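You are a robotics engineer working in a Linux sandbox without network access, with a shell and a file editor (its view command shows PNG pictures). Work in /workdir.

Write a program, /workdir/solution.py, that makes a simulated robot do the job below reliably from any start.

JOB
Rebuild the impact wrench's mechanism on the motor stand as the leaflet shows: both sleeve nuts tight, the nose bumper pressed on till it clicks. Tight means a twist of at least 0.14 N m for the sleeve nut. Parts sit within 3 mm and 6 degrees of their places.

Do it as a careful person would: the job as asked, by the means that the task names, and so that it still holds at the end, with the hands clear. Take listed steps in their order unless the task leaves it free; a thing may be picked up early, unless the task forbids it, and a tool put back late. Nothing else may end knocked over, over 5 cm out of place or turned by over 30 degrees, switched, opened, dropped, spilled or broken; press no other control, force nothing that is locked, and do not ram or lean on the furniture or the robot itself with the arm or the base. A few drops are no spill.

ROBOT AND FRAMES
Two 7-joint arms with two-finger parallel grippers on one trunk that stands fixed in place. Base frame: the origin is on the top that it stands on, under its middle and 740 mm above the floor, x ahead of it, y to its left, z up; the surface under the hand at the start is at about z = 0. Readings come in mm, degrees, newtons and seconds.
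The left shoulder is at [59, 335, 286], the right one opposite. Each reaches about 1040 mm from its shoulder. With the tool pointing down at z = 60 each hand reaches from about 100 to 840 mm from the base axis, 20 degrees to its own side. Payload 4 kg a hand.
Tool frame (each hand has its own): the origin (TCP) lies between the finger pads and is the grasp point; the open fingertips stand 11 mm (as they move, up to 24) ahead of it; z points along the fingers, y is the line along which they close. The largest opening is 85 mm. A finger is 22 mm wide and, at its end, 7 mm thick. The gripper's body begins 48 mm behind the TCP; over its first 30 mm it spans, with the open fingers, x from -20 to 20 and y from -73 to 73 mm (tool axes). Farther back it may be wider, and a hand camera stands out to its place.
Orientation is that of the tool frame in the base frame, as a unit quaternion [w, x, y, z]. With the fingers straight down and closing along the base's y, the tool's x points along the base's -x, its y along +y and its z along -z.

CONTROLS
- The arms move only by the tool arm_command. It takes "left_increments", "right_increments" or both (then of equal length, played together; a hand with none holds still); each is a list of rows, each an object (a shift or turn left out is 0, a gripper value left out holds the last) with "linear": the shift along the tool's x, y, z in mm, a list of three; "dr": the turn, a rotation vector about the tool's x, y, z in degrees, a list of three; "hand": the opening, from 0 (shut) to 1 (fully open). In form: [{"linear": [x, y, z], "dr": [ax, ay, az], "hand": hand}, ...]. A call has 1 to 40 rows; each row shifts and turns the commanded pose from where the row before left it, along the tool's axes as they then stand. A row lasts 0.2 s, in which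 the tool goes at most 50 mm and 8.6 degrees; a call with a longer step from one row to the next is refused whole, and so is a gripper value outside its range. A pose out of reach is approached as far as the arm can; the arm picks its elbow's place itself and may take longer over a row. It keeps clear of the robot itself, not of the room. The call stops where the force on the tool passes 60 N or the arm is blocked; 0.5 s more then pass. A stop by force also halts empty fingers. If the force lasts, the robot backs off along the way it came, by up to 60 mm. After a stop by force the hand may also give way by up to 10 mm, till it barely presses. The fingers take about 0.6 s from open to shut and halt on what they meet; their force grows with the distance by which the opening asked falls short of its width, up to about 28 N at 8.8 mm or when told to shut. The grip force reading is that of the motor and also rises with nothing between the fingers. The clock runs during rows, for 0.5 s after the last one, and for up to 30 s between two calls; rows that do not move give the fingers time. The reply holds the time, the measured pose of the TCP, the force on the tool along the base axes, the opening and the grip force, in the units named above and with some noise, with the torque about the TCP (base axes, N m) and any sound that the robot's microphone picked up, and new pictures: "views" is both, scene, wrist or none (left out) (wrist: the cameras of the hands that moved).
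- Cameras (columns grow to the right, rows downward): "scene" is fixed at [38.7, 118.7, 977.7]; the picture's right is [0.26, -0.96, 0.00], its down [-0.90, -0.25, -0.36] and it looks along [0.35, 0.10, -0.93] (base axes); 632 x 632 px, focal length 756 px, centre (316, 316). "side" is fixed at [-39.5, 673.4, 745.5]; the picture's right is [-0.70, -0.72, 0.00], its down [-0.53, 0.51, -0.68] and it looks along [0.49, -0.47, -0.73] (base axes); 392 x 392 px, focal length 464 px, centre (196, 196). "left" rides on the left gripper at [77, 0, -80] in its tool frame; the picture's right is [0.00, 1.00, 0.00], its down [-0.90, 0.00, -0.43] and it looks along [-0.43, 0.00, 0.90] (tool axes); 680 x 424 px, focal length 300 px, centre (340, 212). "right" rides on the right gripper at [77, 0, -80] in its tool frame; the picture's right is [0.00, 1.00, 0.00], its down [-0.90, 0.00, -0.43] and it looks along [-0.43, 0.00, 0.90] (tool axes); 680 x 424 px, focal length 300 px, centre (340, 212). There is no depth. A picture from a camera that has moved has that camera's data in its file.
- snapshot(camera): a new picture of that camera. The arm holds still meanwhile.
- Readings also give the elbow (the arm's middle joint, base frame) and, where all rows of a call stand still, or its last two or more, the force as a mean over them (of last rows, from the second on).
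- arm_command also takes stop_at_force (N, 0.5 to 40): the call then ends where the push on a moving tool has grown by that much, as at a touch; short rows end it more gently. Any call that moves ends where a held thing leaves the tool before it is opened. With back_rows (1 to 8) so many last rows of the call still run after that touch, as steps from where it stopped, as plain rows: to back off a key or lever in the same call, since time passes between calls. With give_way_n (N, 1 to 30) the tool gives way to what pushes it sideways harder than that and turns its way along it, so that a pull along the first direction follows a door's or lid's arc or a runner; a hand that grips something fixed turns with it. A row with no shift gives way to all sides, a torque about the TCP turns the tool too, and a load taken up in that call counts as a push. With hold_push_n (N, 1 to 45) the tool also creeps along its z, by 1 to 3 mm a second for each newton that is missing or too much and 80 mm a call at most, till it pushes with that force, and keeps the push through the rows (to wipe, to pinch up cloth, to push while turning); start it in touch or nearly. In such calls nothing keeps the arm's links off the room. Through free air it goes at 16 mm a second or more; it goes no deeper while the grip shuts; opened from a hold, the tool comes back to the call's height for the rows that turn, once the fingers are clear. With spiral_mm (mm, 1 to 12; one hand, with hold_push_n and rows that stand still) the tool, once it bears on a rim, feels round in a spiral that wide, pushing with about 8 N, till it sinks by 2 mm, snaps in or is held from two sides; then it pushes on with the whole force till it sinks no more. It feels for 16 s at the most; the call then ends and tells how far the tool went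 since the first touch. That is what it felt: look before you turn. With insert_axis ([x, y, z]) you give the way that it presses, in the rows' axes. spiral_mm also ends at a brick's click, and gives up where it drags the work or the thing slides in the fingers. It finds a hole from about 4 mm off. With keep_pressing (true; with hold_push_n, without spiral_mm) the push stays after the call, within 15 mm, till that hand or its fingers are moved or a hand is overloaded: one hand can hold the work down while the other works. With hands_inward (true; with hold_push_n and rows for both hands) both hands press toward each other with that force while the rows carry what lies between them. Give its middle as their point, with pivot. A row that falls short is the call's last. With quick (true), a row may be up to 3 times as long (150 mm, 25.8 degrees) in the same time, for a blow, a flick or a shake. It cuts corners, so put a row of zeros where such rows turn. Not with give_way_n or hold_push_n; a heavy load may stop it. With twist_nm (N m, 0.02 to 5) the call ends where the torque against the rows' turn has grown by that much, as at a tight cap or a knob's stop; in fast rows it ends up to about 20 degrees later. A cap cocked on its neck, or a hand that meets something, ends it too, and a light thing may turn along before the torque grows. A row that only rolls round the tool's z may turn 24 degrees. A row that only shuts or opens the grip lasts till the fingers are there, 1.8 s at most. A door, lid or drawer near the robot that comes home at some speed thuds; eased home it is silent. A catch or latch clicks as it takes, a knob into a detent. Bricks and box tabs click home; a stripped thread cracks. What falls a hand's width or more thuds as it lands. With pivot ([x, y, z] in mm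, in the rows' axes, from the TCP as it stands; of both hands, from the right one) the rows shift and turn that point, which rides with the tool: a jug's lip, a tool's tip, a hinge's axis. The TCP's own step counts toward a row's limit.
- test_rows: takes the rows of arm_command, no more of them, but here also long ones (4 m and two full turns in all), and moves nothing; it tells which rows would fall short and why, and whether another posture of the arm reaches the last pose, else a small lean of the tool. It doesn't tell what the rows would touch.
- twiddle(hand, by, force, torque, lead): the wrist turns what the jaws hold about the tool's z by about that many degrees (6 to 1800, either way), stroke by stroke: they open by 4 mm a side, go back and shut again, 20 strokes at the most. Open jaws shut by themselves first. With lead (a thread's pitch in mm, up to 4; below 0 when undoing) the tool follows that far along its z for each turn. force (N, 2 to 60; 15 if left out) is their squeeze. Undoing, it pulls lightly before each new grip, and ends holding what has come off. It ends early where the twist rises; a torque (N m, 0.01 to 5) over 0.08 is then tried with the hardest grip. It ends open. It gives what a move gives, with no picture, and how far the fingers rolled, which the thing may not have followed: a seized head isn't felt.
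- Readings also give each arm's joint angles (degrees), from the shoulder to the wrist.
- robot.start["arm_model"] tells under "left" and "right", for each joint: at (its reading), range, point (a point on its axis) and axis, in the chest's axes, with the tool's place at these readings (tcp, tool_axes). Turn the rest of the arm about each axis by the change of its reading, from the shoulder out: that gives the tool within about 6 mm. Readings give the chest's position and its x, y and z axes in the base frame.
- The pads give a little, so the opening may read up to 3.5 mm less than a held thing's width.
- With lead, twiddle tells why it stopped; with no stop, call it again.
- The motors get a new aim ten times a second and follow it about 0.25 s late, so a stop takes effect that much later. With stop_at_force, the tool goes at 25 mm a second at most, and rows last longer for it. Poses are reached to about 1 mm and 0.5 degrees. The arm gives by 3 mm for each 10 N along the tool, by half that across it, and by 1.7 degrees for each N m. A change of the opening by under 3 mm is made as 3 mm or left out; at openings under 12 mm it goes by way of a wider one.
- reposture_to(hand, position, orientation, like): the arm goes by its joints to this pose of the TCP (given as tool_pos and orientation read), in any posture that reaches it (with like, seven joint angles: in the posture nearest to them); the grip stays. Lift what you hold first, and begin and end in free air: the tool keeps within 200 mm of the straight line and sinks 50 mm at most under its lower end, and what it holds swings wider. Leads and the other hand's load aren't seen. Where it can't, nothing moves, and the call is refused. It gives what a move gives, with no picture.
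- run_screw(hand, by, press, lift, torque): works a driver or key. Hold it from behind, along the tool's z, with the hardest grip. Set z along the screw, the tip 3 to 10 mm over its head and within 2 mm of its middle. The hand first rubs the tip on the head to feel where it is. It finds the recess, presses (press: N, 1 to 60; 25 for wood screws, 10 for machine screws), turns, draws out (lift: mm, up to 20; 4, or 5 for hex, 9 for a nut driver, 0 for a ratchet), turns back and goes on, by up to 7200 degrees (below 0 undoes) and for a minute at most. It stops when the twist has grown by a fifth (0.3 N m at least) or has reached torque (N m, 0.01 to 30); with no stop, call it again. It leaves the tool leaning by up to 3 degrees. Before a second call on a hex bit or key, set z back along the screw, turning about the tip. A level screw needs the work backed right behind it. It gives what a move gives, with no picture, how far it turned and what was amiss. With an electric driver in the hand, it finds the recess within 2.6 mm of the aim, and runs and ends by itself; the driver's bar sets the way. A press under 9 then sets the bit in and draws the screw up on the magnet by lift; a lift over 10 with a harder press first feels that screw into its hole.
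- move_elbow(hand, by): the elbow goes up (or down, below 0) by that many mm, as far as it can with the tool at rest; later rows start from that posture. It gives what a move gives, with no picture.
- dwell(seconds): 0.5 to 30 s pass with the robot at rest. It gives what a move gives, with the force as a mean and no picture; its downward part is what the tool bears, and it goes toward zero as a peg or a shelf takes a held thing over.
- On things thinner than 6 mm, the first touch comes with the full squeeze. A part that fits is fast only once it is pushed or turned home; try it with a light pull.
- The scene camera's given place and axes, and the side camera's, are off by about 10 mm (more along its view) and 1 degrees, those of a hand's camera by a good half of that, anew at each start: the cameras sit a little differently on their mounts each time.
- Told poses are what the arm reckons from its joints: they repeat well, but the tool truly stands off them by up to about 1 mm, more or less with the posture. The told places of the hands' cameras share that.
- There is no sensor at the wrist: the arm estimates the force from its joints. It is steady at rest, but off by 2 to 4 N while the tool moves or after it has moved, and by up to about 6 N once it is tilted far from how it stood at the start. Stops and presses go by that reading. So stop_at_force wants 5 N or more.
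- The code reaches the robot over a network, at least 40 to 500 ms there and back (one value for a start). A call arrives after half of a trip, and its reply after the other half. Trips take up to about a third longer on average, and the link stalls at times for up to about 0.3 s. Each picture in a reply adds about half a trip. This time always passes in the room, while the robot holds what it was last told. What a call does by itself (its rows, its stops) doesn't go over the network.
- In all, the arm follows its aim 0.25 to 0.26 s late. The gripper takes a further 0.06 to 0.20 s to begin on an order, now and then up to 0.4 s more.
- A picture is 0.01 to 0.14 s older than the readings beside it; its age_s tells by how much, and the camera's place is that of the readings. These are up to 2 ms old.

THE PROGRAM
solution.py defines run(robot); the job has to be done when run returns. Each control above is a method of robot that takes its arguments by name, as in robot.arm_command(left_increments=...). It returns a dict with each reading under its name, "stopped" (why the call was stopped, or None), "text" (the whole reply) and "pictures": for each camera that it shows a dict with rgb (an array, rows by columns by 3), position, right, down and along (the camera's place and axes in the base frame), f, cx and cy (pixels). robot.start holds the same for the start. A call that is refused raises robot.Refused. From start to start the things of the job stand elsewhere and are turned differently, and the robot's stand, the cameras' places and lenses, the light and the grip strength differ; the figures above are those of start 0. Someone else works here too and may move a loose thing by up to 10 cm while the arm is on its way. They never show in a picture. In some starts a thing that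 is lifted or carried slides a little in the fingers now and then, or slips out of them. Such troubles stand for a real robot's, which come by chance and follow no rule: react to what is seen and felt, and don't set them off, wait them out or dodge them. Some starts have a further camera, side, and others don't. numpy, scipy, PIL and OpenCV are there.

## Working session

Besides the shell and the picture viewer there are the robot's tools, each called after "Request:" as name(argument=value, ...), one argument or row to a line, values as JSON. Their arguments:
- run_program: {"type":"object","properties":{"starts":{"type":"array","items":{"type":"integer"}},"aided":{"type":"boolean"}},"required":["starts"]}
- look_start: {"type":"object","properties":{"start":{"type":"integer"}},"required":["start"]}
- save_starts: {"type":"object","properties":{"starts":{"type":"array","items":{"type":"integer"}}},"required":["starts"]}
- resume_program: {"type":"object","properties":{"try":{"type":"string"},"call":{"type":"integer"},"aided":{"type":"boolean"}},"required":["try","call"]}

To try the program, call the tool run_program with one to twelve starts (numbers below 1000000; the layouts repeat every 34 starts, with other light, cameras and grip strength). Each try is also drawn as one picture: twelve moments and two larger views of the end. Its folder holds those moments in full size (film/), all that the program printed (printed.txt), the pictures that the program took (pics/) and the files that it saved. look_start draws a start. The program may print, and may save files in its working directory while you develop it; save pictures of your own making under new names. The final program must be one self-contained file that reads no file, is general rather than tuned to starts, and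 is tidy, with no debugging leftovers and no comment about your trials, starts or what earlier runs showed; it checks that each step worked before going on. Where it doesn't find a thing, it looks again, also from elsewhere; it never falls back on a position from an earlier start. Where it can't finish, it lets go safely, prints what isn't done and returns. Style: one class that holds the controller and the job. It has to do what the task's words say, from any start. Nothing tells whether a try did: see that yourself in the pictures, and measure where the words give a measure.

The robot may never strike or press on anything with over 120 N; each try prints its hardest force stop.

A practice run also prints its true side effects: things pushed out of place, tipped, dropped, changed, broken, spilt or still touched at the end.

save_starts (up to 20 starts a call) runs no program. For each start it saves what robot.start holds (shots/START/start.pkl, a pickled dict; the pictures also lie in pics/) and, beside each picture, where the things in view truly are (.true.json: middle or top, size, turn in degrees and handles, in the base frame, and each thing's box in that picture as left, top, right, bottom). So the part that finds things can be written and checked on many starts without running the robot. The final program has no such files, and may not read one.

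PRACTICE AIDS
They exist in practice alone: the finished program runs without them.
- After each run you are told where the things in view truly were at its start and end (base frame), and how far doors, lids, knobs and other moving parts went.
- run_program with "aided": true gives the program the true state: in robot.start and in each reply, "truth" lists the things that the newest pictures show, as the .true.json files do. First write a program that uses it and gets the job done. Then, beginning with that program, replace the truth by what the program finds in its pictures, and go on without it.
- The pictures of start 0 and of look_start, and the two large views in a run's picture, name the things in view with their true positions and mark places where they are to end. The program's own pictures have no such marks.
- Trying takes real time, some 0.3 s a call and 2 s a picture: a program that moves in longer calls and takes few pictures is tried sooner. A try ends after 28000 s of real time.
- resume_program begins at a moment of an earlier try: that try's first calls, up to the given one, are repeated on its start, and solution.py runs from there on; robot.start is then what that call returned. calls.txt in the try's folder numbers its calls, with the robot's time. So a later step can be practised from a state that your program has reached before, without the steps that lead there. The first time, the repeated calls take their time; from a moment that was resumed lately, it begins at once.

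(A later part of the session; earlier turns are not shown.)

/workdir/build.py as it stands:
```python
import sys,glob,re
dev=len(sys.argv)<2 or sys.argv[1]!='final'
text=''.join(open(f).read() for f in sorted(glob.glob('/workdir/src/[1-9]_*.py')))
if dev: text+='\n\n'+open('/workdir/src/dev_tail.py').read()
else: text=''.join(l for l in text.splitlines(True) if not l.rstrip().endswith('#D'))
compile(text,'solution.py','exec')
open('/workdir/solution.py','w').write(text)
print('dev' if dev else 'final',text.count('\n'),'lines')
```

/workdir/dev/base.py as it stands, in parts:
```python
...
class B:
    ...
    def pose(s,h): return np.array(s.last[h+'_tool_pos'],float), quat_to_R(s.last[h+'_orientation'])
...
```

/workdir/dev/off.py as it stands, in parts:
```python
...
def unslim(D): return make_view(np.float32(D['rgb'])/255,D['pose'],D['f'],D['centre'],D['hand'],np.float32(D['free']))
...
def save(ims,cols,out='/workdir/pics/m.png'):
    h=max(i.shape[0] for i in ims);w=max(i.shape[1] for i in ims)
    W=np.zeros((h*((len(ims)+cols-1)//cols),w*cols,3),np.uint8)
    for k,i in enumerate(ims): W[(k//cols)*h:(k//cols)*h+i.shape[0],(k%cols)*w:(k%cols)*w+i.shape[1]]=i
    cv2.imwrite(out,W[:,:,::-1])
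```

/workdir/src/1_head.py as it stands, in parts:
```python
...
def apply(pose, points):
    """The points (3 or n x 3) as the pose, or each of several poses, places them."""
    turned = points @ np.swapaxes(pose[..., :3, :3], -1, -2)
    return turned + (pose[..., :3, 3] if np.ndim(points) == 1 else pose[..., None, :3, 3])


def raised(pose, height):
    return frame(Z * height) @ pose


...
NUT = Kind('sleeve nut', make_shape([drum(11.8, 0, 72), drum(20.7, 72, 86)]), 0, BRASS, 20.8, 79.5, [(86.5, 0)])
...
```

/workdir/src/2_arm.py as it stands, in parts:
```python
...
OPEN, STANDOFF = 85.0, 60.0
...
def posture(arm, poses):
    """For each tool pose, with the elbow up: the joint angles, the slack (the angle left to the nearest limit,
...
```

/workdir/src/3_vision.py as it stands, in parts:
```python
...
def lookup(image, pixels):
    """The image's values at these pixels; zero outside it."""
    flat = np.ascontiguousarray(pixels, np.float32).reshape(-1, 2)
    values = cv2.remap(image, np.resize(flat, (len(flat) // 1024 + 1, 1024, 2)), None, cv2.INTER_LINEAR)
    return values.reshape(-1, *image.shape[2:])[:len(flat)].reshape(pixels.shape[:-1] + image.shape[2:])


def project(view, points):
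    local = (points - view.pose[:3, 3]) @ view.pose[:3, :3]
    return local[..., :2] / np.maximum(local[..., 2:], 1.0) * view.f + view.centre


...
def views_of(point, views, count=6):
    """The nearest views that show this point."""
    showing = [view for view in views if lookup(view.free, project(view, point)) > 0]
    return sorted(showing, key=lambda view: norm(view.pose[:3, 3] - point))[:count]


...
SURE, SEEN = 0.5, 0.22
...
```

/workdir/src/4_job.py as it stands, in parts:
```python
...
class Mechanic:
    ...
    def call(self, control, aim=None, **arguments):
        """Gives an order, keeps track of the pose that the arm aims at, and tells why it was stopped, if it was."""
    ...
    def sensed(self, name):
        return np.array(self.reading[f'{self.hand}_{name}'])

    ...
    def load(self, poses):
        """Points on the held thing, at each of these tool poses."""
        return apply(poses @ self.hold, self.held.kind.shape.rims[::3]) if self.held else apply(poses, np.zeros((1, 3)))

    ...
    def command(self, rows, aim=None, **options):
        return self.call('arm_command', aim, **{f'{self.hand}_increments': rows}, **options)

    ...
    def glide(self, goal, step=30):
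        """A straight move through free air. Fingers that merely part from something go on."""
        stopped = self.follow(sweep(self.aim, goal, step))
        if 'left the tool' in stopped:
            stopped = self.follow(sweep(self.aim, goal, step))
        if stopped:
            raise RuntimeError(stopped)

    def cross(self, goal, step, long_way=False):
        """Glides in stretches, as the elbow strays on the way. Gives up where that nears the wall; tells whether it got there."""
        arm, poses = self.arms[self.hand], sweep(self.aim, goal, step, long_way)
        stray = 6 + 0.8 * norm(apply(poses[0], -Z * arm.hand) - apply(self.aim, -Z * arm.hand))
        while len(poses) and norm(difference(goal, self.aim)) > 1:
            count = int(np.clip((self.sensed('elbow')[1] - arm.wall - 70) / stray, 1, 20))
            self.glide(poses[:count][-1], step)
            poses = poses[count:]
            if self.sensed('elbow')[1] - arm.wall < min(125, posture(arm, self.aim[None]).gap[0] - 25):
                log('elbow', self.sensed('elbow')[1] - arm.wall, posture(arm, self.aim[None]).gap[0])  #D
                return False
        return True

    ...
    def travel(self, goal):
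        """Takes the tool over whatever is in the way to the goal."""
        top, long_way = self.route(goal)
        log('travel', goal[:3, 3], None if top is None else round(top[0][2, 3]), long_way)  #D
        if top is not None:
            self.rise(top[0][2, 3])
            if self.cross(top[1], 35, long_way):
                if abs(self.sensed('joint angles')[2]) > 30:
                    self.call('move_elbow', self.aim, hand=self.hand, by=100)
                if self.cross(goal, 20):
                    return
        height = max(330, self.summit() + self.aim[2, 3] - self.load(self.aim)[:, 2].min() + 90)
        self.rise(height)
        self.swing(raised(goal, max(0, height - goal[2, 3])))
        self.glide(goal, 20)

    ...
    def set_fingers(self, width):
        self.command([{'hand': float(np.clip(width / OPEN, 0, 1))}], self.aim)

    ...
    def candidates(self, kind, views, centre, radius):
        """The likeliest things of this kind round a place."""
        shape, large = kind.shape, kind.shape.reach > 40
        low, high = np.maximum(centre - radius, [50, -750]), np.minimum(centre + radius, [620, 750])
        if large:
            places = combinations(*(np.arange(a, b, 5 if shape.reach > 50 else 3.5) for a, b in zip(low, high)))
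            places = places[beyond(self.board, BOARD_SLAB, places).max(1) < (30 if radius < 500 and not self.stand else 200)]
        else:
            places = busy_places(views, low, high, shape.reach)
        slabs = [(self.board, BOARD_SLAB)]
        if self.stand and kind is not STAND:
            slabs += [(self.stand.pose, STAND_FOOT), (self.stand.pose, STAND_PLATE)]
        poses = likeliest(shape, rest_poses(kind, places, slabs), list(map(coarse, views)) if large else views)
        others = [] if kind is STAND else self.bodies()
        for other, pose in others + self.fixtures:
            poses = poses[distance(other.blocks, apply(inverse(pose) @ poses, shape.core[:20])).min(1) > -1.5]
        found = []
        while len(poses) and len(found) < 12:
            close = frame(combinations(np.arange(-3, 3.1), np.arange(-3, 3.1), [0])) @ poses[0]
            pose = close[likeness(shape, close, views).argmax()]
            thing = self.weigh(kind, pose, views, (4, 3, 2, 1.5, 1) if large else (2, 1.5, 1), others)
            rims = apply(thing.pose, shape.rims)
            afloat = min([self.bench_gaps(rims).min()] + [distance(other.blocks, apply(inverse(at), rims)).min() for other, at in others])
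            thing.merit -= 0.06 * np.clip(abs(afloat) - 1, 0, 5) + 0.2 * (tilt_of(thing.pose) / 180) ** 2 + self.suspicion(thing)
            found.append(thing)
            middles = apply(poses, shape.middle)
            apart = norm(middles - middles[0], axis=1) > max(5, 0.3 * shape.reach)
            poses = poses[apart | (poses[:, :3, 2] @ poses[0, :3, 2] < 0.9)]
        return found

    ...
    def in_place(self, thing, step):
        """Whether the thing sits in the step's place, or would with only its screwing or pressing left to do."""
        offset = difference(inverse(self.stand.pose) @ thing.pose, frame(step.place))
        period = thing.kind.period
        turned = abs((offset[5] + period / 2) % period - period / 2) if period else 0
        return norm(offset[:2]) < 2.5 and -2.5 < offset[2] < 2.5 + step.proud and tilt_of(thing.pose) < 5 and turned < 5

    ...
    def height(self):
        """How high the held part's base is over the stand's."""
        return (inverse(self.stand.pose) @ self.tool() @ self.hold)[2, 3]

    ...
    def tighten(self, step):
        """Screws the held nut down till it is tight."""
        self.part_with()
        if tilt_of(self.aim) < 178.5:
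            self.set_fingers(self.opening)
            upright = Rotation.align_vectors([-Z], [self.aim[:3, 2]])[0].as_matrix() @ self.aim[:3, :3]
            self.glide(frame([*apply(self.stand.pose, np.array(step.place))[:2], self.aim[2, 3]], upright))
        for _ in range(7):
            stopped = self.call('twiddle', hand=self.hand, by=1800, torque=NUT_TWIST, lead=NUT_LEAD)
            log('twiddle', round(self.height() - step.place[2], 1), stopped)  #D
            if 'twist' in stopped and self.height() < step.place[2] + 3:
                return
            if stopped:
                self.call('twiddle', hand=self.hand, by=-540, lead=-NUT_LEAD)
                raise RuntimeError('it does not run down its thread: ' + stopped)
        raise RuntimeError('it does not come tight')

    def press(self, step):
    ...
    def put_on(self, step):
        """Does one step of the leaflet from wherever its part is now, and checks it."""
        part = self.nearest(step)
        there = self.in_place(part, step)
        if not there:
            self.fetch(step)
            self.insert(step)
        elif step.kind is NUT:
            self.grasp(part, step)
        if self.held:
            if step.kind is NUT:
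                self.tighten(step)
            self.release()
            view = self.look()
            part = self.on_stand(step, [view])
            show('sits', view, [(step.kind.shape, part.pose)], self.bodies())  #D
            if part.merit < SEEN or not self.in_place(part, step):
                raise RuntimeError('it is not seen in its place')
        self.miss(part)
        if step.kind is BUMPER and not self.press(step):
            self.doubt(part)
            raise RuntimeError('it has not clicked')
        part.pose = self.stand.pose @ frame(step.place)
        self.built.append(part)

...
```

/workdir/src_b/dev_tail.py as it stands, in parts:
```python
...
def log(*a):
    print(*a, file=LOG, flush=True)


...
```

```bash
cd /workdir && for f in runs/01[4-9]*/log.txt runs/02*/log.txt; do awk -v f=${f:5:12} '/^=====/{k=$0; s=0} /!!!.*(slipped|slid|no longer|something else)/{s=1; w=substr($0,5,22)} s&&/^found/&&index($0,substr(k,7)){print f, w, $0; s=0}' $f; done | cut -c1-120; grep -B3 -A14 "something else" runs/020_start17/log.txt | cut -c1-170 | head -24
```

```text
017_start2/l the fingers closed on  found spring seat [262.6  75.3  18.5] 0 1.12
017_start2/l it slipped out of the  found impact hammer [340.4 120.   26.4] 0 0.9
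017_start2/l it slipped out of the  found impact hammer [340.2 120.2  26.4] 0 0.86
017_start9/l it slipped out of the  found ring gear [350.3  84.3  18. ] 0 1.22
017_start9/l it slipped out of the  found ring gear [349.6  83.3  18. ] 0 1.18
017_start9/l it slipped out of the  found cam shaft [331.5 194.   43. ] 0 0.99
019_start10/ it slipped out of the  found planet gear [ 512.  -197.2    7.5] 83 0.93
019_start10/ it is no longer where  found planet gear [ 229.5 -640.8    7.3] 83 0.54
019_start29/ it is no longer where  found planet gear [130.2 292.9   6. ] 0 0.9
020_start10/ it slipped out of the  found planet gear [512.6 124.9   7.6] 84 0.91
020_start10/ it is no longer where  found planet gear [373.4 272.6   7.6] 89 0.62
020_start10/ it slipped out of the  found cam shaft [348.9  96.7  42.9] 0 1.02
020_start10/ it slipped out of the  found cam shaft [351.   71.7  43. ] 0 1.06
020_start10/ it slipped out of the  found spring seat [313.6 245.    6.4] 0 1.16
020_start10/ it slipped out of the  found impact hammer [412.   -3.9  26.5] 0 0.84
020_start17/ the fingers closed on  found sun gear [253.5 370.9  18.1] 0 0.96
   > 128.8 l arm_com 3  [251.1 294.3  63.6] [ 0.2 -0.  -0.6 -0.1 -0.  -0.3] F [0.1, 2.3, -2.1] Tz 0.33 w 22.7 0.0 j [9, 29, -3, 133, 3, 38, 0]  
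   > 131.0 l arm_com 8 {'stop_at_force': 7} [243.7 296.2  42.8] [ 0.   0.  -0.7  0.1  0.1  0.1] F [-2.1, 1.3, -1.6] Tz 0.27 w 22.7 0.2 j [10, 32, -2, 135, 4, 32, -1]  
   > 132.2 l arm_com 1  [243.7 296.3  43.9] [0.  0.1 0.5 0.1 0.1 0.1] F [-1.5, 1.0, -1.5] Tz 0.17 w 0.0 31.5 j [10, 32, -2, 135, 4, 33, -1]  
!!! the fingers closed on something else 
   > 133.3 l arm_com 1  [243.7 296.3  43.9] [0.  0.1 0.4 0.1 0.1 0.1] F [-1.5, 0.9, -1.3] Tz 0.16 w 17.9 0.1 j [10, 32, -2, 135, 4, 33, -1]  
   > 135.1 l arm_com 6  [258.7 292.2  85.6] [ 0.1 -0.2 -0.2  0.  -0.1  0.1] F [-0.7, 0.0, -1.2] Tz -0.16 w 17.9 0.0 j [9, 26, -3, 131, 3, 44, 0]  
travel [247.17 300.3  158.46] 158 False
   > 136.3 l arm_com 3  [258.1 292.4 158.6] [-0.5  0.   0.1  0.1 -0.2  0.2] F [-1.8, -0.3, -1.2] Tz -0.12 w 17.9 0.0 j [9, 15, -4, 126, 2, 59, 1]  
   > 140.6 l arm_com 19  [247.1 299.7 158.2] [-0.  -0.6 -0.3  0.3  0.   0.1] F [-1.7, 2.1, -1.1] Tz 0.14 w 17.9 0.2 j [-24, 9, -22, 133, -6, 51, 151]  
travel [261.94 268.09 154.71] 158 False
   > 144.1 l arm_com 14  [261.5 267.9 158.5] [-0.4 -0.2  0.1 -0.1  0.1  0.2] F [-1.6, 1.4, -0.4] Tz -0.04 w 17.9 0.0 j [-5, 2, -22, 138, 1, 41, 38]  
   > 144.9 l arm_com 1  [261.7 268.  155. ] [-0.2 -0.1  0.3 -0.2 -0.   0.1] F [-1.2, -0.2, -1.3] Tz 0.07 w 17.9 0.1 j [-5, 2, -22, 138, 1, 40, 37]  
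travel [270.5  316.63 154.71] 155 False
   > 148.0 l arm_com 12  [270.4 317.5 154.8] [-0.1  0.9  0.  -0.1 -0.   0.3] F [-0.2, 0.2, -0.4] Tz -0.02 w 17.9 0.1 j [-9, 2, -12, 139, 0, 40, -38]  
travel [245.61 291.42 158.46] 158 False
   > 148.9 l arm_com 1  [270.4 316.3 158.9] [-0.1 -0.4  0.4 -0.1 -0.   0.1] F [-1.0, 1.0, -1.9] Tz -0.21 w 17.9 0.0 j [-9, 1, -12, 138, 0, 41, -38]  
   > 152.3 l arm_com 14  [245.6 291.7 158.4] [ 0.   0.3 -0.1  0.4 -0.   0.3] F [-2.2, 0.5, -0.9] Tz -0.03 w 17.9 0.1 j [12, 8, -13, 133, 12, 53, -159]  
found sun gear [253.5 370.9  18.1] 0 0.96
```

```bash
cd /workdir && awk '/!!! it slipped/{p=1} /===== ring/{exit} p' runs/020_start10/log.txt | grep -v "^   >\|^travel\|pic " | cut -c1-150 | head -50; awk '/!!! it slipped/{exit} {print}' runs/020_start10/log.txt | tail -8 | cut -c1-200
```

```text
!!! it slipped out of the fingers 
found planet gear [512.6 124.9   7.6] 84 0.91
plan planet gear left False pitch 100 pick 16 w 14.9 26.9 merit -19.9
sight planet gear [ 7.07 -8.85  0.01  0.12 -0.23 -2.38] -0.17 -0.04
!!! it is no longer where it was 
found planet gear [373.4 272.6   7.6] 89 0.62
plan planet gear left False pitch 90 pick 1 w 14.9 26.9 merit 8.4
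sight planet gear [ 0.01 -0.97  0.07  0.55 -1.85 -0.77] 0.63 0.69
in hand [-1.07 -0.05 -0.52  0.   -0.07  0.12] 0.21
  true [-0.8  0.1  0.5] tilt 90 93 yaw -71.0
in hand [-0.24 -0.08 -0.09 -0.    0.58 -0.22] 0.31
  slid? [-4.28  0.08  6.09  0.13 11.27 -1.26] 0.28 False
  true [-1.2  0.5  0.5] tilt 148 35 yaw -65.0
plan planet gear left True pitch 0 pick 0 w 15.7 27.7 merit 8.0
sight planet gear [ 2.85  3.84  0.   -0.    0.    0.04] 0.31 0.8
plan planet gear left True pitch 0 pick 0 w 15.7 27.7 merit 8.0
sight planet gear [ 0.4   0.05  0.   -0.    0.   -0.02] 0.75 0.72
in hand [ 0.07 -0.22  0.   -0.    0.    0.  ] 0.22
  true [-0.9  0.2 -0. ] tilt 180 0 yaw -71.0
placing 100 3.5
in hand [ 0.08  0.19  0.   -0.   -0.    0.03] 0.26
  slid? [-1.18  0.01  0.94  0.   -4.97  0.01] 0.26 False
  true [-0.2  0.7 -0. ] tilt 180 0 yaw 78.0
stand [ 0.04  0.38 -0.   -0.    0.   -0.09] 0.55
in hand [ 0.05  0.05  0.   -0.   -0.    0.  ] 0.29
  slid? [-0.25  0.02  0.3   0.   -0.42 -0.  ] 0.29 False
  true [-0.2  0.9  0.2] tilt 180 0 yaw 78.0
stand [ 0.25  0.14 -0.   -0.    0.   -0.04] 0.5
down at 0.0
on stand [(-0.4, 0.43), (16.5, 0.1)]

   > 228.8 l arm_com 1  [374.9 272.9  28.6] [ 1.1  0.5  0.4  0.3 -0.2 -0.2] F [-0.4, 0.9, 0.5] Tz 0.12 w 15.2 34.7 j [9, 33, -2, 130, 5, 16, 56]  
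in hand [ 0.03 -0.02  0.   -0.   -0.    0.03] 0.25
  true [-1.1 -0.7  0. ] tilt 0 0 yaw -52.0
  pic 024_hand
   > 230.3 l arm_com 3  [374.7 272.7  48.5] [ 0.8  0.3  0.2  0.2 -0.2 -0.2] F [-1.2, 1.1, -2.1] Tz -0.15 w 15.2 35.2 j [8, 30, -3, 130, 5, 20, 56]  
placing -140 3.7
travel [ 373.15 -148.25  156.66] 157 False
   > 231.7 l arm_com 4  [374.1 272.9 144.1] [  0.1   0.4 -12.6   0.2  -0.4  -0.2] F [0.7, -0.1, -1.9] Tz -0.13 w 0.0 28.1 j [6, 16, -6, 124, 3, 40, 58] stopped in row 4 (left hand): the held thing lef
```

```bash
cd /workdir && ls runs/020_start10/*round* runs/019_start10/*round* | head -5; cat > dev/t20.py <<'EOF'
exec(open('/workdir/dev/off.py').read())
ims=[]
for f,p in ((sorted(glob.glob('/workdir/runs/020_start10/*round*'))[0],[512.6,124.9,7.6]),(sorted(glob.glob('/workdir/runs/019_start10/*round*'))[0],[512,-197.2,7.5])):
    V=[unslim(D) for D in pickle.load(open(f,'rb'))]
    for v in V:
        px=project(v,np.array(p,float)); print(px,v.pose[:3,3],lookup(v.free,px))
        im=np.uint8(v.image*255).copy(); cv2.circle(im,tuple(np.int32(px).tolist()),16,(255,0,0),1); ims.append(cv2.resize(im,None,fx=.6,fy=.6,interpolation=cv2.INTER_AREA))
save(ims,4)
EOF
python3 dev/t20.py
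```

```text
runs/019_start10/025_round.pk
runs/019_start10/026_round.pk
runs/019_start10/028_round.pk
runs/019_start10/029_round.pk
runs/019_start10/030_round.pk
[190.82 339.71] [266.04 273.61 225.02] 0.0
[106.53  -7.18] [372.91 165.48 224.9 ] 0.0
[586.39  10.89] [481.08 272.7  224.41] 1.0
[475.67 348.59] [374.02 381.38 224.8 ] 0.0
[194.57 340.83] [264.46 -50.98 224.95] 0.0
[106.15  -2.07] [ 371.12 -159.54  225.05] 0.0
[580.76   9.72] [479.68 -52.24 224.66] 1.0
[476.52 345.78] [372.43  55.62 225.24] 0.0
```

View /workdir/pics/m.png

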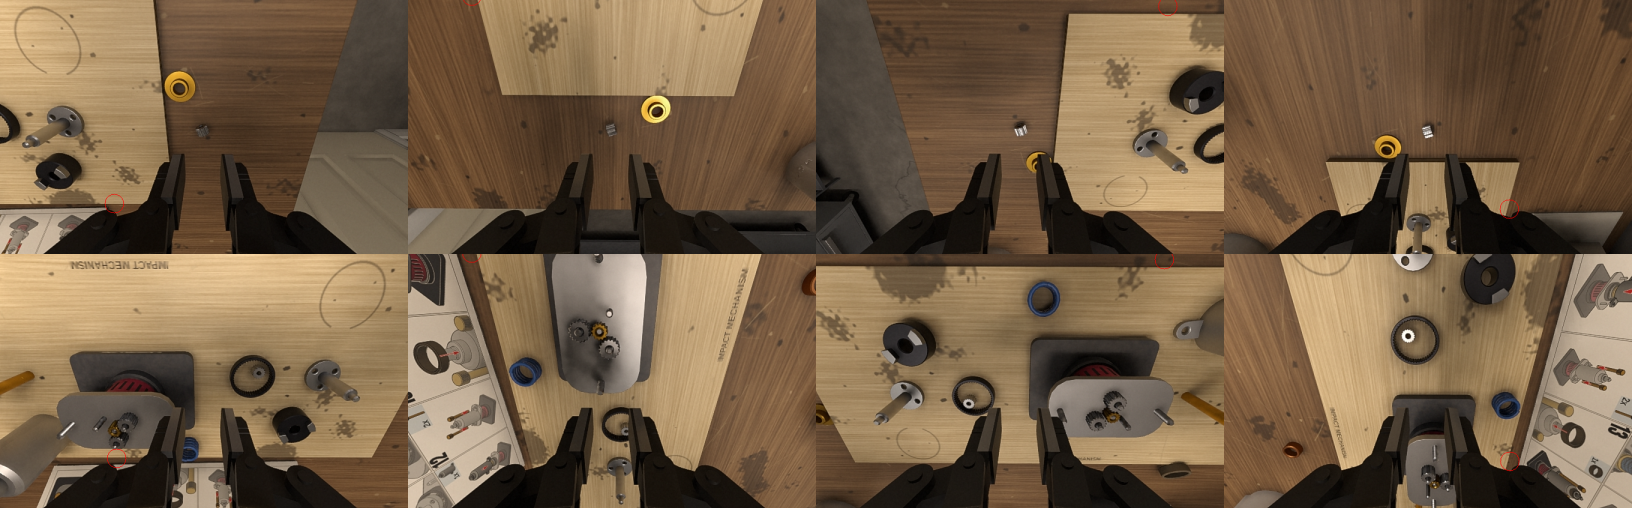

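```bash
cd /workdir && python3 - <<'EOF'
def sub(path, old, new, count=1):
    t=open(path).read(); assert t.count(old)==1,(old,t.count(old)); open(path,'w').write(t.replace(old,new))
J='src/4_job.py'
sub(J,"""            thing.merit -= 0.06 * np.clip(abs(afloat)""","""            thing.merit *= (1 + len(views_of(apply(thing.pose, shape.middle), views, 3))) / 4
            thing.merit -= 0.06 * np.clip(abs(afloat)""")
EOF
python3 build.py
```

```text
dev 1606 lines
```

Request:
run_program(
  starts=[10,29,1,11],
  aided=true,
)

```text
start 10: the program ran to its end; ended at 1863 s after 758 calls; force stops 0; side effects: none; picture: runs/021_start10/film.png
truly, at the start (base frame, mm): motor stand middle [381.0, -136.0, 57.0], turned -90.0 degrees; sun gear middle [283.0, 64.0, 18.0], turned -150.0 degrees; planet gear middle [177.0, 34.0, 6.0], turned 141.0 degrees; planet gear middle [236.0, 125.0, 18.0], turned -127.0 degrees; planet gear middle [374.0, 272.0, 6.0], turned -51.0 degrees; ring gear middle [358.0, 9.0, 18.0], turned -90.0 degrees; cam shaft middle [358.0, 99.0, 43.0], turned -90.0 degrees; spring seat middle [316.0, 244.0, 7.0], turned 12.0 degrees; hammer spring middle [476.0, -75.0, 23.0], turned 133.0 degrees; impact hammer middle [430.0, 72.0, 26.0], turned 121.0 degrees; square drive anvil middle [315.0, -528.0, 10.0], turned -66.0 degrees; bronze bushing middle [151.0, -174.0, 6.0], turned -36.0 degrees; hammer case middle [450.0, -283.0, 60.0], turned 97.0 degrees; sleeve nut middle [358.0, -276.0, 55.0], turned -90.0 degrees; sleeve nut middle [358.0, -346.0, 55.0], turned -90.0 degrees; nose bumper middle [212.0, -314.0, 13.0], turned 157.0 degrees
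truly, at the end (base frame, mm): motor stand middle [381.0, -136.0, 57.0], turned -90.0 degrees; sun gear middle [381.0, -136.0, 88.0], turned 108.0 degrees; planet gear middle [395.0, -136.0, 88.0], turned 59.0 degrees; planet gear middle [374.0, -123.0, 88.0], turned -112.0 degrees; ring gear middle [381.0, -136.0, 88.0], turned -85.0 degrees; cam shaft middle [381.0, -136.0, 125.0], turned -90.0 degrees; spring seat middle [380.0, -136.0, 106.0], turned 5.0 degrees; hammer spring middle [380.0, -136.0, 115.0], turned 41.0 degrees; impact hammer middle [381.0, -136.0, 140.0], turned 90.0 degrees; square drive anvil middle [381.0, -136.0, 172.0], turned -90.0 degrees; bronze bushing middle [381.0, -136.0, 161.0], turned -61.0 degrees; hammer case middle [382.0, -136.0, 130.0], turned 90.0 degrees; sleeve nut middle [381.0, -90.0, 131.0], turned -178.0 degrees; sleeve nut middle [381.0, -182.0, 131.0], turned -143.0 degrees; nose bumper middle [382.0, -136.0, 173.0], turned 34.0 degrees; teal t-shirt middle [314.0, -652.0, 43.0], its own corners (two of the hem, then the upper outer ends) [[322.0, -746.0, 4.0], [295.0, -641.0, 2.0], [443.0, -732.0, 12.0], [254.0, -721.0, 1.0]], the middle of its top edge [344.0, -539.0, 4.0], 12% lying open
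anvil: it found no way there; nothing moved
anvil: it slipped out of the fingers
sleeve nut: it slipped out of the fingers
nose bumper: the fingers closed on something else
Done.

start 29: the program ran to its end; ended at 1546 s after 630 calls; force stops 0; side effects: none; picture: runs/021_start29/film.png
truly, at the start (base frame, mm): motor stand middle [291.0, 63.0, 57.0], turned 54.0 degrees; sun gear middle [340.0, 403.0, 18.0], turned -59.0 degrees; planet gear middle [183.0, 363.0, 18.0], turned -135.0 degrees; planet gear middle [166.0, 228.0, 6.0], turned -43.0 degrees; planet gear middle [183.0, 317.0, 18.0], turned 84.0 degrees; ring gear middle [279.0, 229.0, 18.0], turned -98.0 degrees; cam shaft middle [423.0, 195.0, 43.0], turned 94.0 degrees; spring seat middle [257.0, 382.0, 19.0], turned 122.0 degrees; hammer spring middle [368.0, 195.0, 23.0], turned 109.0 degrees; impact hammer middle [401.0, 299.0, 26.0], turned -90.0 degrees; square drive anvil middle [178.0, -330.0, 10.0], turned 159.0 degrees; bronze bushing middle [166.0, -114.0, 12.0], turned 67.0 degrees; hammer case middle [396.0, -126.0, 60.0], turned -90.0 degrees; sleeve nut middle [308.0, -76.0, 55.0], turned -90.0 degrees; sleeve nut middle [308.0, -146.0, 55.0], turned -90.0 degrees; nose bumper middle [137.0, 16.0, 7.0], turned -86.0 degrees
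truly, at the end (base frame, mm): motor stand middle [291.0, 63.0, 57.0], turned 54.0 degrees; planet gear middle [304.0, 69.0, 88.0], turned -52.0 degrees; planet gear middle [290.0, 49.0, 88.0], turned 66.0 degrees; ring gear middle [291.0, 63.0, 88.0], turned 56.0 degrees; cam shaft middle [291.0, 63.0, 125.0], turned 53.0 degrees; spring seat middle [291.0, 63.0, 106.0], turned -25.0 degrees; hammer spring middle [290.0, 64.0, 115.0], turned -98.0 degrees; impact hammer middle [291.0, 63.0, 140.0], turned 52.0 degrees; square drive anvil middle [291.0, 63.0, 172.0], turned -125.0 degrees; bronze bushing middle [291.0, 63.0, 161.0], turned 145.0 degrees; hammer case middle [291.0, 63.0, 130.0], turned -127.0 degrees; sleeve nut middle [264.0, 26.0, 131.0], turned 120.0 degrees; sleeve nut middle [318.0, 100.0, 131.0], turned -74.0 degrees; nose bumper middle [291.0, 63.0, 173.0], turned 112.0 degrees; teal t-shirt middle [263.0, -452.0, 44.0], its own corners (two of the hem, then the upper outer ends) [[271.0, -546.0, 3.0], [244.0, -442.0, 2.0], [392.0, -533.0, 12.0], [204.0, -521.0, 1.0]], the middle of its top edge [295.0, -342.0, 4.0], 12% lying open
sleeve nut: it does not run down its thread: the grip shut on nothing
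nose bumper: it slipped out of the fingers
Done.

start 1: the program ran to its end; ended at 1284 s after 588 calls; force stops 0; side effects: none; picture: runs/021_start1/film.png
truly, at the start (base frame, mm): motor stand middle [285.0, 88.0, 57.0], turned -18.0 degrees; sun gear middle [314.0, 395.0, 18.0], turned -174.0 degrees; planet gear middle [276.0, 437.0, 6.0], turned -47.0 degrees; planet gear middle [161.0, 254.0, 6.0], turned -115.0 degrees; planet gear middle [268.0, 303.0, 18.0], turned 96.0 degrees; ring gear middle [308.0, 209.0, 18.0], turned -90.0 degrees; cam shaft middle [347.0, 306.0, 43.0], turned -18.0 degrees; spring seat middle [233.0, 236.0, 19.0], turned -108.0 degrees; hammer spring middle [408.0, 5.0, 23.0], turned 39.0 degrees; impact hammer middle [420.0, 279.0, 26.0], turned -16.0 degrees; square drive anvil middle [138.0, -186.0, 25.0], turned -28.0 degrees; bronze bushing middle [192.0, -71.0, 18.0], turned 159.0 degrees; hammer case middle [416.0, -106.0, 60.0], turned 73.0 degrees; sleeve nut middle [308.0, -76.0, 55.0], turned -90.0 degrees; sleeve nut middle [308.0, -146.0, 55.0], turned -90.0 degrees; nose bumper middle [196.0, -300.0, 17.0], turned -4.0 degrees
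truly, at the end (base frame, mm): motor stand middle [285.0, 88.0, 57.0], turned -19.0 degrees; sun gear middle [285.0, 88.0, 88.0], turned -11.0 degrees; planet gear middle [295.0, 77.0, 88.0], turned -138.0 degrees; planet gear middle [271.0, 85.0, 88.0], turned 105.0 degrees; planet gear middle [290.0, 102.0, 88.0], turned -129.0 degrees; ring gear middle [285.0, 89.0, 88.0], turned 145.0 degrees; cam shaft middle [285.0, 88.0, 125.0], turned 101.0 degrees; spring seat middle [285.0, 88.0, 106.0], turned 83.0 degrees; hammer spring middle [286.0, 88.0, 115.0], turned -37.0 degrees; impact hammer middle [286.0, 88.0, 140.0], turned 162.0 degrees; square drive anvil middle [286.0, 88.0, 172.0], turned -18.0 degrees; bronze bushing middle [286.0, 88.0, 161.0], turned -86.0 degrees; hammer case middle [285.0, 88.0, 130.0], turned 162.0 degrees; sleeve nut middle [241.0, 103.0, 131.0], turned 30.0 degrees; sleeve nut middle [329.0, 74.0, 131.0], turned -130.0 degrees; nose bumper middle [285.0, 88.0, 173.0], turned -116.0 degrees
planet gear: it slid in the fingers
planet gear: it slipped out of the fingers
planet gear: it slipped out of the fingers
bronze bushing: it slipped out of the fingers
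sleeve nut: it slipped out of the fingers
Done.

start 11: the program ran to its end; ended at 1292 s after 533 calls; force stops 0; side effects: none; picture: runs/021_start11/film.png
truly, at the start (base frame, mm): motor stand middle [342.0, -27.0, 57.0], turned -24.0 degrees; sun gear middle [285.0, 159.0, 18.0], turned 160.0 degrees; planet gear middle [386.0, 260.0, 18.0], turned -56.0 degrees; planet gear middle [237.0, 195.0, 18.0], turned -67.0 degrees; planet gear middle [315.0, 341.0, 8.0], turned 2.0 degrees; ring gear middle [382.0, 117.0, 18.0], turned -94.0 degrees; cam shaft middle [358.0, 199.0, 43.0], turned -90.0 degrees; spring seat middle [375.0, 309.0, 19.0], turned 167.0 degrees; hammer spring middle [475.0, 90.0, 23.0], turned 104.0 degrees; impact hammer middle [488.0, 171.0, 26.0], turned -6.0 degrees; square drive anvil middle [309.0, -377.0, 37.0], turned -105.0 degrees; bronze bushing middle [227.0, -315.0, 18.0], turned 27.0 degrees; hammer case middle [431.0, -185.0, 60.0], turned -108.0 degrees; sleeve nut middle [358.0, -176.0, 55.0], turned -90.0 degrees; sleeve nut middle [358.0, -246.0, 55.0], turned -90.0 degrees; nose bumper middle [168.0, -131.0, 7.0], turned -113.0 degrees
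truly, at the end (base frame, mm): motor stand middle [342.0, -27.0, 57.0], turned -24.0 degrees; sun gear middle [342.0, -27.0, 88.0], turned 6.0 degrees; planet gear middle [328.0, -28.0, 88.0], turned 13.0 degrees; planet gear middle [348.0, -14.0, 88.0], turned 21.0 degrees; planet gear middle [350.0, -39.0, 88.0], turned 109.0 degrees; ring gear middle [343.0, -27.0, 88.0], turned -119.0 degrees; cam shaft middle [342.0, -26.0, 125.0], turned -144.0 degrees; spring seat middle [343.0, -26.0, 106.0], turned -121.0 degrees; hammer spring middle [342.0, -27.0, 115.0], turned 13.0 degrees; impact hammer middle [342.0, -27.0, 140.0], turned -21.0 degrees; square drive anvil middle [342.0, -27.0, 172.0], turned -23.0 degrees; hammer case middle [342.0, -27.0, 130.0], turned -24.0 degrees; sleeve nut middle [300.0, -8.0, 131.0], turned 42.0 degrees; sleeve nut middle [384.0, -46.0, 131.0], turned 34.0 degrees; nose bumper middle [342.0, -27.0, 173.0], turned -6.0 degrees; teal t-shirt middle [314.0, -552.0, 44.0], its own corners (two of the hem, then the upper outer ends) [[322.0, -646.0, 3.0], [295.0, -541.0, 2.0], [442.0, -633.0, 12.0], [254.0, -621.0, 1.0]], the middle of its top edge [345.0, -442.0, 4.0], 12% lying open
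planet gear: it slipped out of the fingers
spring seat: it slipped out of the fingers
hammer case: it slid in the fingers
hammer case: it slipped out of the fingers
sleeve nut: it slipped out of the fingers
Done.
```

```bash
cd /workdir; cat > dev/ctx.sh <<'EOF'
#!/bin/bash
# ctx.sh RUN PATTERN BEFORE AFTER
grep -v "  pic \|^  not\|^found.* 1\.[0-9]*$" /workdir/runs/$1/log.txt | grep -m${5:-1} -B$3 -A$4 "$2" | sed -e 's/ \[[-0-9. ]*\] F/ F/' -e 's/; the commanded.*//' -e 's/  */ /g' -e 's/arm_com/c/' -e "s/{'stop_at_force': 7}/feel/" -e 's/ j \[[-0-9, ]*\]//' | cut -c1-190
EOF
chmod +x dev/ctx.sh; dev/ctx.sh 021_start29 "does not run down" 16 22; echo; dev/ctx.sh 021_start29 '!!! it slipped' 8 3; echo;  dev/ctx.sh 021_start10 'no way' 4 3; echo; dev/ctx.sh 021_start10 'something else' 10 1; grep -h "found nose" runs/021_start10/log.txt; grep -c ^elbow runs/021*/log.txt
```

```text
travel [263.32 25.75 213.12] 213 False
in hand [ 0.06 0.02 0. 0. 0. -0.01] 0.53
 slid? [-12.24 0.37 1.8 -0.08 -7.52 -1.04] 0.33 False
 true [-0.1 0.4 0.3] tilt 0 0 yaw 143.0
stand [ 0.03 -0.18 -0. 0. -0. 0.03] 0.67
travel [263.31 25.52 212.12] 213 False
 > 984.8 r c 1 [263.8 25.6 212.5] F [2.3, 0.9, 0.9] Tz 0.35 w 20.8 32.4 
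 > 987.4 r c 9 feel [263.3 26.1 199.2] F [2.0, 0.1, 3.9] Tz 0.3 w 20.8 32.8 stopped in row 9 (right hand): touch 
down at 0.0
 > 1050.4 r twiddle 0 {'by': 1800, 'torque': 0.25, 'lead': 1.0} [263.6 26. 197.1] F [1.1, 1.3, 2.2] Tz 0.28 w 31.6 0.2 
twiddle 3.9 
 > 1122.0 r twiddle 0 {'by': 1800, 'torque': 0.25, 'lead': 1.0} [263.5 25.5 196.7] F [1.6, -2.0, 0.0] Tz 0.24 w 32.1 0.0 
twiddle 3.5 
 > 1149.5 r twiddle 0 {'by': 1800, 'torque': 0.25, 'lead': 1.0} [263.3 25.9 199. ] F [-0.2, -0.7, 1.4] Tz 0.21 w 0.0 26.6 the grip shut on nothing 
twiddle 5.8 the grip shut on nothing
 > 1151.6 r twiddle 0 {'by': -540, 'lead': -1.0} [263.3 26. 199. ] F [-0.3, -0.7, 1.3] Tz 0.2 w 0.0 27.0 the jaws are shut, and hold nothing 
!!! it does not run down its thread: the grip shut on nothing 
 > 1152.9 r c 1 [263.3 25.9 198.9] F [1.2, -2.6, 1.1] Tz 0.14 w 28.1 0.1 
 > 1154.9 r c 6 [262.9 25.2 244.1] F [1.0, -0.7, 1.7] Tz -0.04 w 28.1 0.0 
travel [228.5 26.06 242.62] 244 False
 > 1159.6 r c 20 [228. 25.8 244.5] F [1.8, -1.1, 0.6] Tz 0.22 w 28.1 0.0 
 > 1160.4 r c 1 [227.9 26.4 242.9] F [0.7, -1.0, 0.9] Tz 0.3 w 28.1 0.0 
travel [220.52 100.25 221.37] 243 False
 > 1163.3 r c 10 [220.1 100.4 242.8] F [1.5, -0.2, 2.8] Tz -0.03 w 28.1 0.1 
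 > 1164.4 r c 2 [220.2 100.3 220.7] F [2.5, -0.4, 4.1] Tz 0.1 w 28.1 0.0 
travel [349.01 26.06 221.37] 241 False
 > 1165.7 r c 1 [220.3 100.6 241.6] F [1.7, -2.1, 0.2] Tz -0.09 w 28.1 0.0 
 > 1170.2 r c 19 [342.6 29.6 241.7] F [-1.2, -1.3, 1.0] Tz 0.34 w 28.1 0.1 
 > 1171.0 r c 1 [348.9 26.7 241.6] F [1.6, 0.0, 2.0] Tz 0.27 w 28.1 0.0 
 > 1172.1 r c 2 [349.1 25.9 221.2] F [-0.2, -0.6, -0.1] Tz 0.38 w 28.1 0.0 
travel [263.35 -8.79 242.62] 243 False
 > 1173.2 r c 1 [349.2 25.8 242.6] F [3.1, -0.8, 0.8] Tz 0.0 w 28.1 0.1 
 > 1176.6 r c 14 [263. -8.8 242.4] F [1.3, 1.3, 0.9] Tz 0.38 w 28.1 0.0 
 > 1177.6 r move_el 0 {'by': 100} [263.3 -8.7 242.3] F [1.3, 1.1, 0.8] Tz 0.4 w 28.1 0.0 
on stand [(0.6, 0.96), (5.2, 0.7), (10.4, 0.63)]
plan sleeve nut right True pitch 0 pick 0 w 20.8 32.8 merit 8.1
 > 1180.0 r c 1 [263.3 -8.7 242.4] F [1.3, 1.2, 1.0] Tz 0.4 w 32.7 0.1 
travel [263.49 25.93 252.54] 253 False
 > 1180.9 r c 1 [263.4 -8.7 253.2] F [0.9, -1.9, 0.9] Tz 0.12 w 32.7 0.1 

 > 1455.3 r c 1 [138.4 20.7 29. ] F [2.8, -1.2, 3.8] Tz 0.17 w 32.1 3.2 
 > 1456.9 r c 3 [137.5 20. 48.7] F [0.3, -1.9, 2.9] Tz 0.16 w 32.1 2.3 
travel [219.76 -75.88 62.19] 142 False
 > 1458.4 r c 4 [138. 20. 142.9] F [2.5, -1.0, 2.2] Tz 0.17 w 32.1 1.7 
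 > 1460.9 r c 9 [219.3 -75.7 142.1] F [2.1, 0.4, 1.1] Tz 0.21 w 32.1 2.4 
 > 1463.1 r c 4 [220. -75.4 62.2] F [0.4, -0.2, 2.1] Tz 0.28 w 32.1 3.0 
 > 1464.2 r c 1 [220.2 -74.9 55.1] F [0.2, -0.8, 0.5] Tz 0.32 w 32.1 2.6 
 > 1468.0 r c 13 feel [219.5 -74.7 37.9] F [-1.2, -1.4, 2.0] Tz 0.57 w 32.1 3.3 stopped in row 13 (right hand): the held thing left the tool 
!!! it slipped out of the fingers 
 > 1469.2 r c 1 [219.6 -74.7 37.8] F [-0.8, -1.4, 1.5] Tz 0.57 w 48.9 0.1 
 > 1471.2 r c 6 [227.3 -74.3 82.3] F [-1.0, -1.9, 1.7] Tz -0.03 w 48.9 0.0 
travel [189.37 -92.16 154.71] 155 True

 > 943.8 r c 14 [ 431.7 -437.3 68.2] F [1.3, -2.2, 1.2] Tz -0.13 w 18.1 34.8 
 > 945.4 r c 5 [ 433.3 -435.8 68.3] F [0.0, -2.1, 0.3] Tz -0.3 w 18.1 35.0 
elbow 100.83274739528667 252.05099241977052
 > 947.9 r c 9 [ 433.6 -435.4 329.9] F [0.2, -3.1, -0.9] Tz -0.31 w 18.1 34.2 
!!! it found no way there; nothing moved 
 > 956.7 r c 40 feel [ 432.9 -437.8 210.8] F [1.0, -1.7, 0.5] Tz -0.14 w 18.1 34.9 
 > 965.4 r c 40 feel [ 432.9 -440.4 91.2] F [0.3, -2.1, 1.3] Tz -0.11 w 18.1 34.5 
 > 969.3 r c 15 feel [ 433. -435.6 50.9] F [0.6, -1.8, 2.2] Tz -0.13 w 18.1 35.2 stopped in row 15 (right hand): touch 

 > 1767.8 r c 1 [ 365.5 -421.7 71.7] F [-0.3, 0.8, 1.1] Tz -0.19 w 54.3 0.0 
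travel [ 325.82 -435.73 99.25] 99 False
 > 1768.6 r c 1 [ 366.3 -421.4 99.8] F [0.9, 1.7, 0.4] Tz -0.09 w 54.3 0.0 
 > 1773.3 r c 20 [ 337.5 -432.3 99.2] F [0.8, 0.1, 0.2] Tz -0.18 w 54.3 0.0 
 > 1775.6 r c 8 [ 325.4 -436.6 98.6] F [0.9, 0.9, 0.3] Tz -0.16 w 54.3 0.1 
 > 1777.9 r move_el 0 {'by': 100} [ 325.5 -436.8 98.7] F [-0.1, 0.1, 0.1] Tz -0.19 w 54.3 0.1 
sight nose bumper [ 1.04 1.39 0.01 -0. -0. 0.31] 0.91 0.92
 > 1779.4 r c 3 [ 326.4 -435.2 61.3] F [0.3, 0.2, 0.4] Tz -0.11 w 54.3 0.1 
 > 1781.7 r c 8 feel [ 325.6 -434.7 38.5] F [0.1, 0.7, 1.0] Tz -0.1 w 54.3 0.0 
 > 1783.5 r c 1 [ 326.5 -434.6 38.3] F [0.3, 1.3, -0.2] Tz -0.11 w 40.5 0.1 
!!! the fingers closed on something else 
 > 1784.5 r c 1 [ 326.3 -434.6 38.7] F [0.0, 1.6, -0.6] Tz -0.15 w 49.2 0.0 
found nose bumper [ 211.6 -313.8   13.7] 21 0.97
found nose bumper [ 210.6 -314.1   11.9] 20 1.0
found nose bumper [ 210.9 -314.2   12. ] 19 1.03
found nose bumper [ 326.  -433.9   18.3] 0 1.03
runs/021_start1/log.txt:1
runs/021_start10/log.txt:1
runs/021_start11/log.txt:0
runs/021_start29/log.txt:0
```

```bash
cd /workdir && for f in runs/019_start1[45] runs/020_start3 runs/020_start17 runs/021*; do echo -n "${f:5} "; grep -h "^twiddle\|^pressed\|^touch" $f/log.txt | sed -e 's/the twist/tw/' | cut -c1-62 | tr '\n' '|' | sed 's/twiddle //g'; echo; done; grep -h "^twiddle" runs/021_start1/log.txt | tail -1; dev/ctx.sh 021_start11 '!!! it slid' 6 8
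```

```text
019_start14 3.7 |0.7 |0.0 tw at the wrist rose to the torque asked for|3.1 |0.4 |0.2 tw at the wrist rose to the torque asked for|touch 0.7|pressed -0.6 snap|
019_start15 4.4 |1.0 |0.5 tw at the wrist rose to the torque asked for|4.7 |2.8 |1.6 tw at the wrist rose to the torque asked for|touch 1.6|pressed -0.2 snap|
020_start3 5.3 |3.9 |2.7 tw at the wrist rose to the torque asked for|4.3 |1.7 |0.6 tw at the wrist rose to the torque asked for|touch 1.1|pressed -0.2 snap|
020_start17 2.9 |0.5 |0.7 tw at the wrist rose to the torque asked for|4.2 |2.1 |1.3 tw at the wrist rose to the torque asked for|touch 1.1|pressed -0.5 snap|
021_start1 4.2 |3.1 |1.8 tw at the wrist rose to the torque asked for|3.3 |0.9 |-0.2 tw at the wrist rose to the torque asked for|touch 1.7|pressed 0.3 snap|
021_start10 2.6 |0.7 |-1.3 tw at the wrist rose to the torque asked for|4.0 |1.9 |0.4 tw at the wrist rose to the torque asked for|touch 2.2|pressed 0.7 snap|
021_start11 4.7 |2.6 |1.8 tw at the wrist rose to the torque asked for|4.3 |3.2 |2.1 tw at the wrist rose to the torque asked for|touch 0.9|pressed -0.6 snap|
021_start29 3.9 |3.5 |5.8 the grip shut on nothing|-1.0 tw at the wrist rose to the torque asked for|3.7 |1.8 |1.2 tw at the wrist rose to the torque asked for|touch 1.0|pressed -0.5 snap|
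twiddle -0.2 the twist at the wrist rose to the torque asked for
 > 646.8 r c 3 [ 431.8 -183.9 143.9] F [-0.5, 0.5, -1.4] Tz -0.02 w 45.2 0.0 
 > 649.1 r c 8 feel [ 431.8 -184.4 121.2] F [1.3, 1.9, -1.4] Tz 0.01 w 45.2 0.1 
 > 650.9 r c 1 [ 431.8 -184.5 121.4] F [1.1, 1.6, -0.5] Tz -0.01 w 32.7 29.1 
in hand [ 0.25 -0.15 -0. 0. -0.01 -0.55] 0.31
 true [-1. -0.3 0. ] tilt 0 0 yaw -108.0
 > 652.6 r c 3 [ 431.8 -184.1 142.2] F [1.6, 2.8, -1.1] Tz -0.25 w 23.1 0.1 
!!! it slid in the fingers 
 > 653.1 r c 9 feel [ 431.8 -184. 141.2] F [1.5, 2.3, -0.2] Tz -0.24 w 0.0 23.3 stopped in row 1 (right hand): the held thing left the tool 
!!! it slipped out of the fingers 
 > 654.4 r c 1 [ 431.7 -184. 141.1] F [1.4, 2.2, -0.3] Tz -0.23 w 39.9 0.0 
 > 656.1 r c 5 [ 431.4 -183.6 186.6] F [1.7, 1.9, -2.3] Tz -0.11 w 39.9 0.0 
travel [ 396.97 -183.98 154.71] 186 False
 > 660.8 r c 20 [ 398.9 -184.1 186.4] F [1.5, 0.8, -1.8] Tz -0.11 w 39.9 0.1 
 > 661.9 r c 2 [ 397. -184. 186.4] F [1.8, 1.0, -1.7] Tz -0.15 w 39.9 0.1 
 > 663.3 r move_el 0 {'by': 100} [ 396.8 -184.1 186.4] F [1.5, 1.1, -2.2] Tz -0.13 w 39.9 0.1 
```

```bash
cd /workdir && for f in runs/019_start1[45] runs/020_start3 runs/020_start17 runs/021*; do awk '/=====/{p=/nut/} p&&/^on stand/{printf "%s ", substr($0,10,40)}' $f/log.txt; echo; done; python3 - <<'EOF'
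def sub(path, old, new, count=1):
    t=open(path).read(); assert t.count(old)==1,(old,t.count(old)); open(path,'w').write(t.replace(old,new))
J='src/4_job.py'
sub(J,'''    def cross(self, goal, step, long_way=False):''','''    def strayed(self):
        """Whether the elbow has left its upright place and come near the wall."""
        arm = self.arms[self.hand]
        return self.sensed('elbow')[1] - arm.wall < min(125, posture(arm, self.aim[None]).gap[0] - 25)

    def lift_elbow(self):
        self.call('move_elbow', self.aim, hand=self.hand, by=100)

    def cross(self, goal, step, long_way=False):''')
sub(J,'''            if self.sensed('elbow')[1] - arm.wall < min(125, posture(arm, self.aim[None]).gap[0] - 25):
                log('elbow', self.sensed('elbow')[1] - arm.wall, posture(arm, self.aim[None]).gap[0])  #D
                return False
''','''            if self.strayed():
                log('elbow', self.sensed('elbow')[1] - arm.wall, posture(arm, self.aim[None]).gap[0])  #D
                self.lift_elbow()
                if self.strayed():
                    return False
''')
sub(J,'''                    self.call('move_elbow', self.aim, hand=self.hand, by=100)
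                if self.cross''','''                    self.lift_elbow()
                if self.cross''')
sub(J,"self.command([{'hand': float(np.clip(width / OPEN, 0, 1))}], self.aim)","self.command([{'hand': float(np.clip(width / OPEN, 0, 1))}, {}, {}], self.aim)")
sub(J,'''        for _ in range(7):
            stopped = self.call('twiddle\'''','''        for expected in (step.proud / 2, 1, 1, 1, 1, 1):
            stopped = self.call('twiddle\'''')
sub(J,'''                raise RuntimeError('it does not run down its thread: ' + stopped)
''','''                raise RuntimeError('it does not run down its thread: ' + stopped)
            self.glide(raised(self.aim, min(0, step.place[2] + expected - self.height())))
''')
sub(J,'''            if part.merit < SEEN or not self.in_place(part, step):
''','''            if part.merit < SEEN or not self.in_place(part, step._replace(proud=0) if step.kind is NUT else step):
''')
EOF
python3 build.py
```

```text
[(-0.0, 0.64), (4.7, 0.59), (10.7, 0.44) [(-0.1, 0.93), (4.7, 0.79), (10.6, 0.6)] 
[(0.1, 0.51), (5.7, 0.42), (11.2, 0.33)] [(-0.6, 0.86), (5.3, 0.65), (10.5, 0.47) 
[(0.1, 0.94), (5.2, 0.7), (10.4, 0.57)] [(-0.3, 0.68), (5.1, 0.55), (10.7, 0.44) 
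[(0.1, 0.49), (5.9, 0.38), (10.4, 0.3)] [(0.2, 0.79), (5.6, 0.56), (10.5, 0.48)] 
[(0.2, 0.67), (5.2, 0.7), (10.4, 0.5)] [(-0.0, 0.67), (5.0, 0.63), (10.3, 0.46) 
[(-0.1, 0.94), (5.3, 0.74), (10.6, 0.58) [(0.2, 0.67), (5.5, 0.53), (11.0, 0.43)] 
[(0.4, 0.85), (5.4, 0.63), (10.7, 0.51)] [(0.0, 0.65), (5.9, 0.52), (10.5, 0.45)] 
[(0.6, 0.96), (5.2, 0.7), (10.4, 0.63)] [(-0.6, 0.97), (4.9, 0.85), (10.1, 0.63) [(-0.3, 0.93), (5.2, 0.68), (10.6, 0.56) 
dev 1617 lines
```

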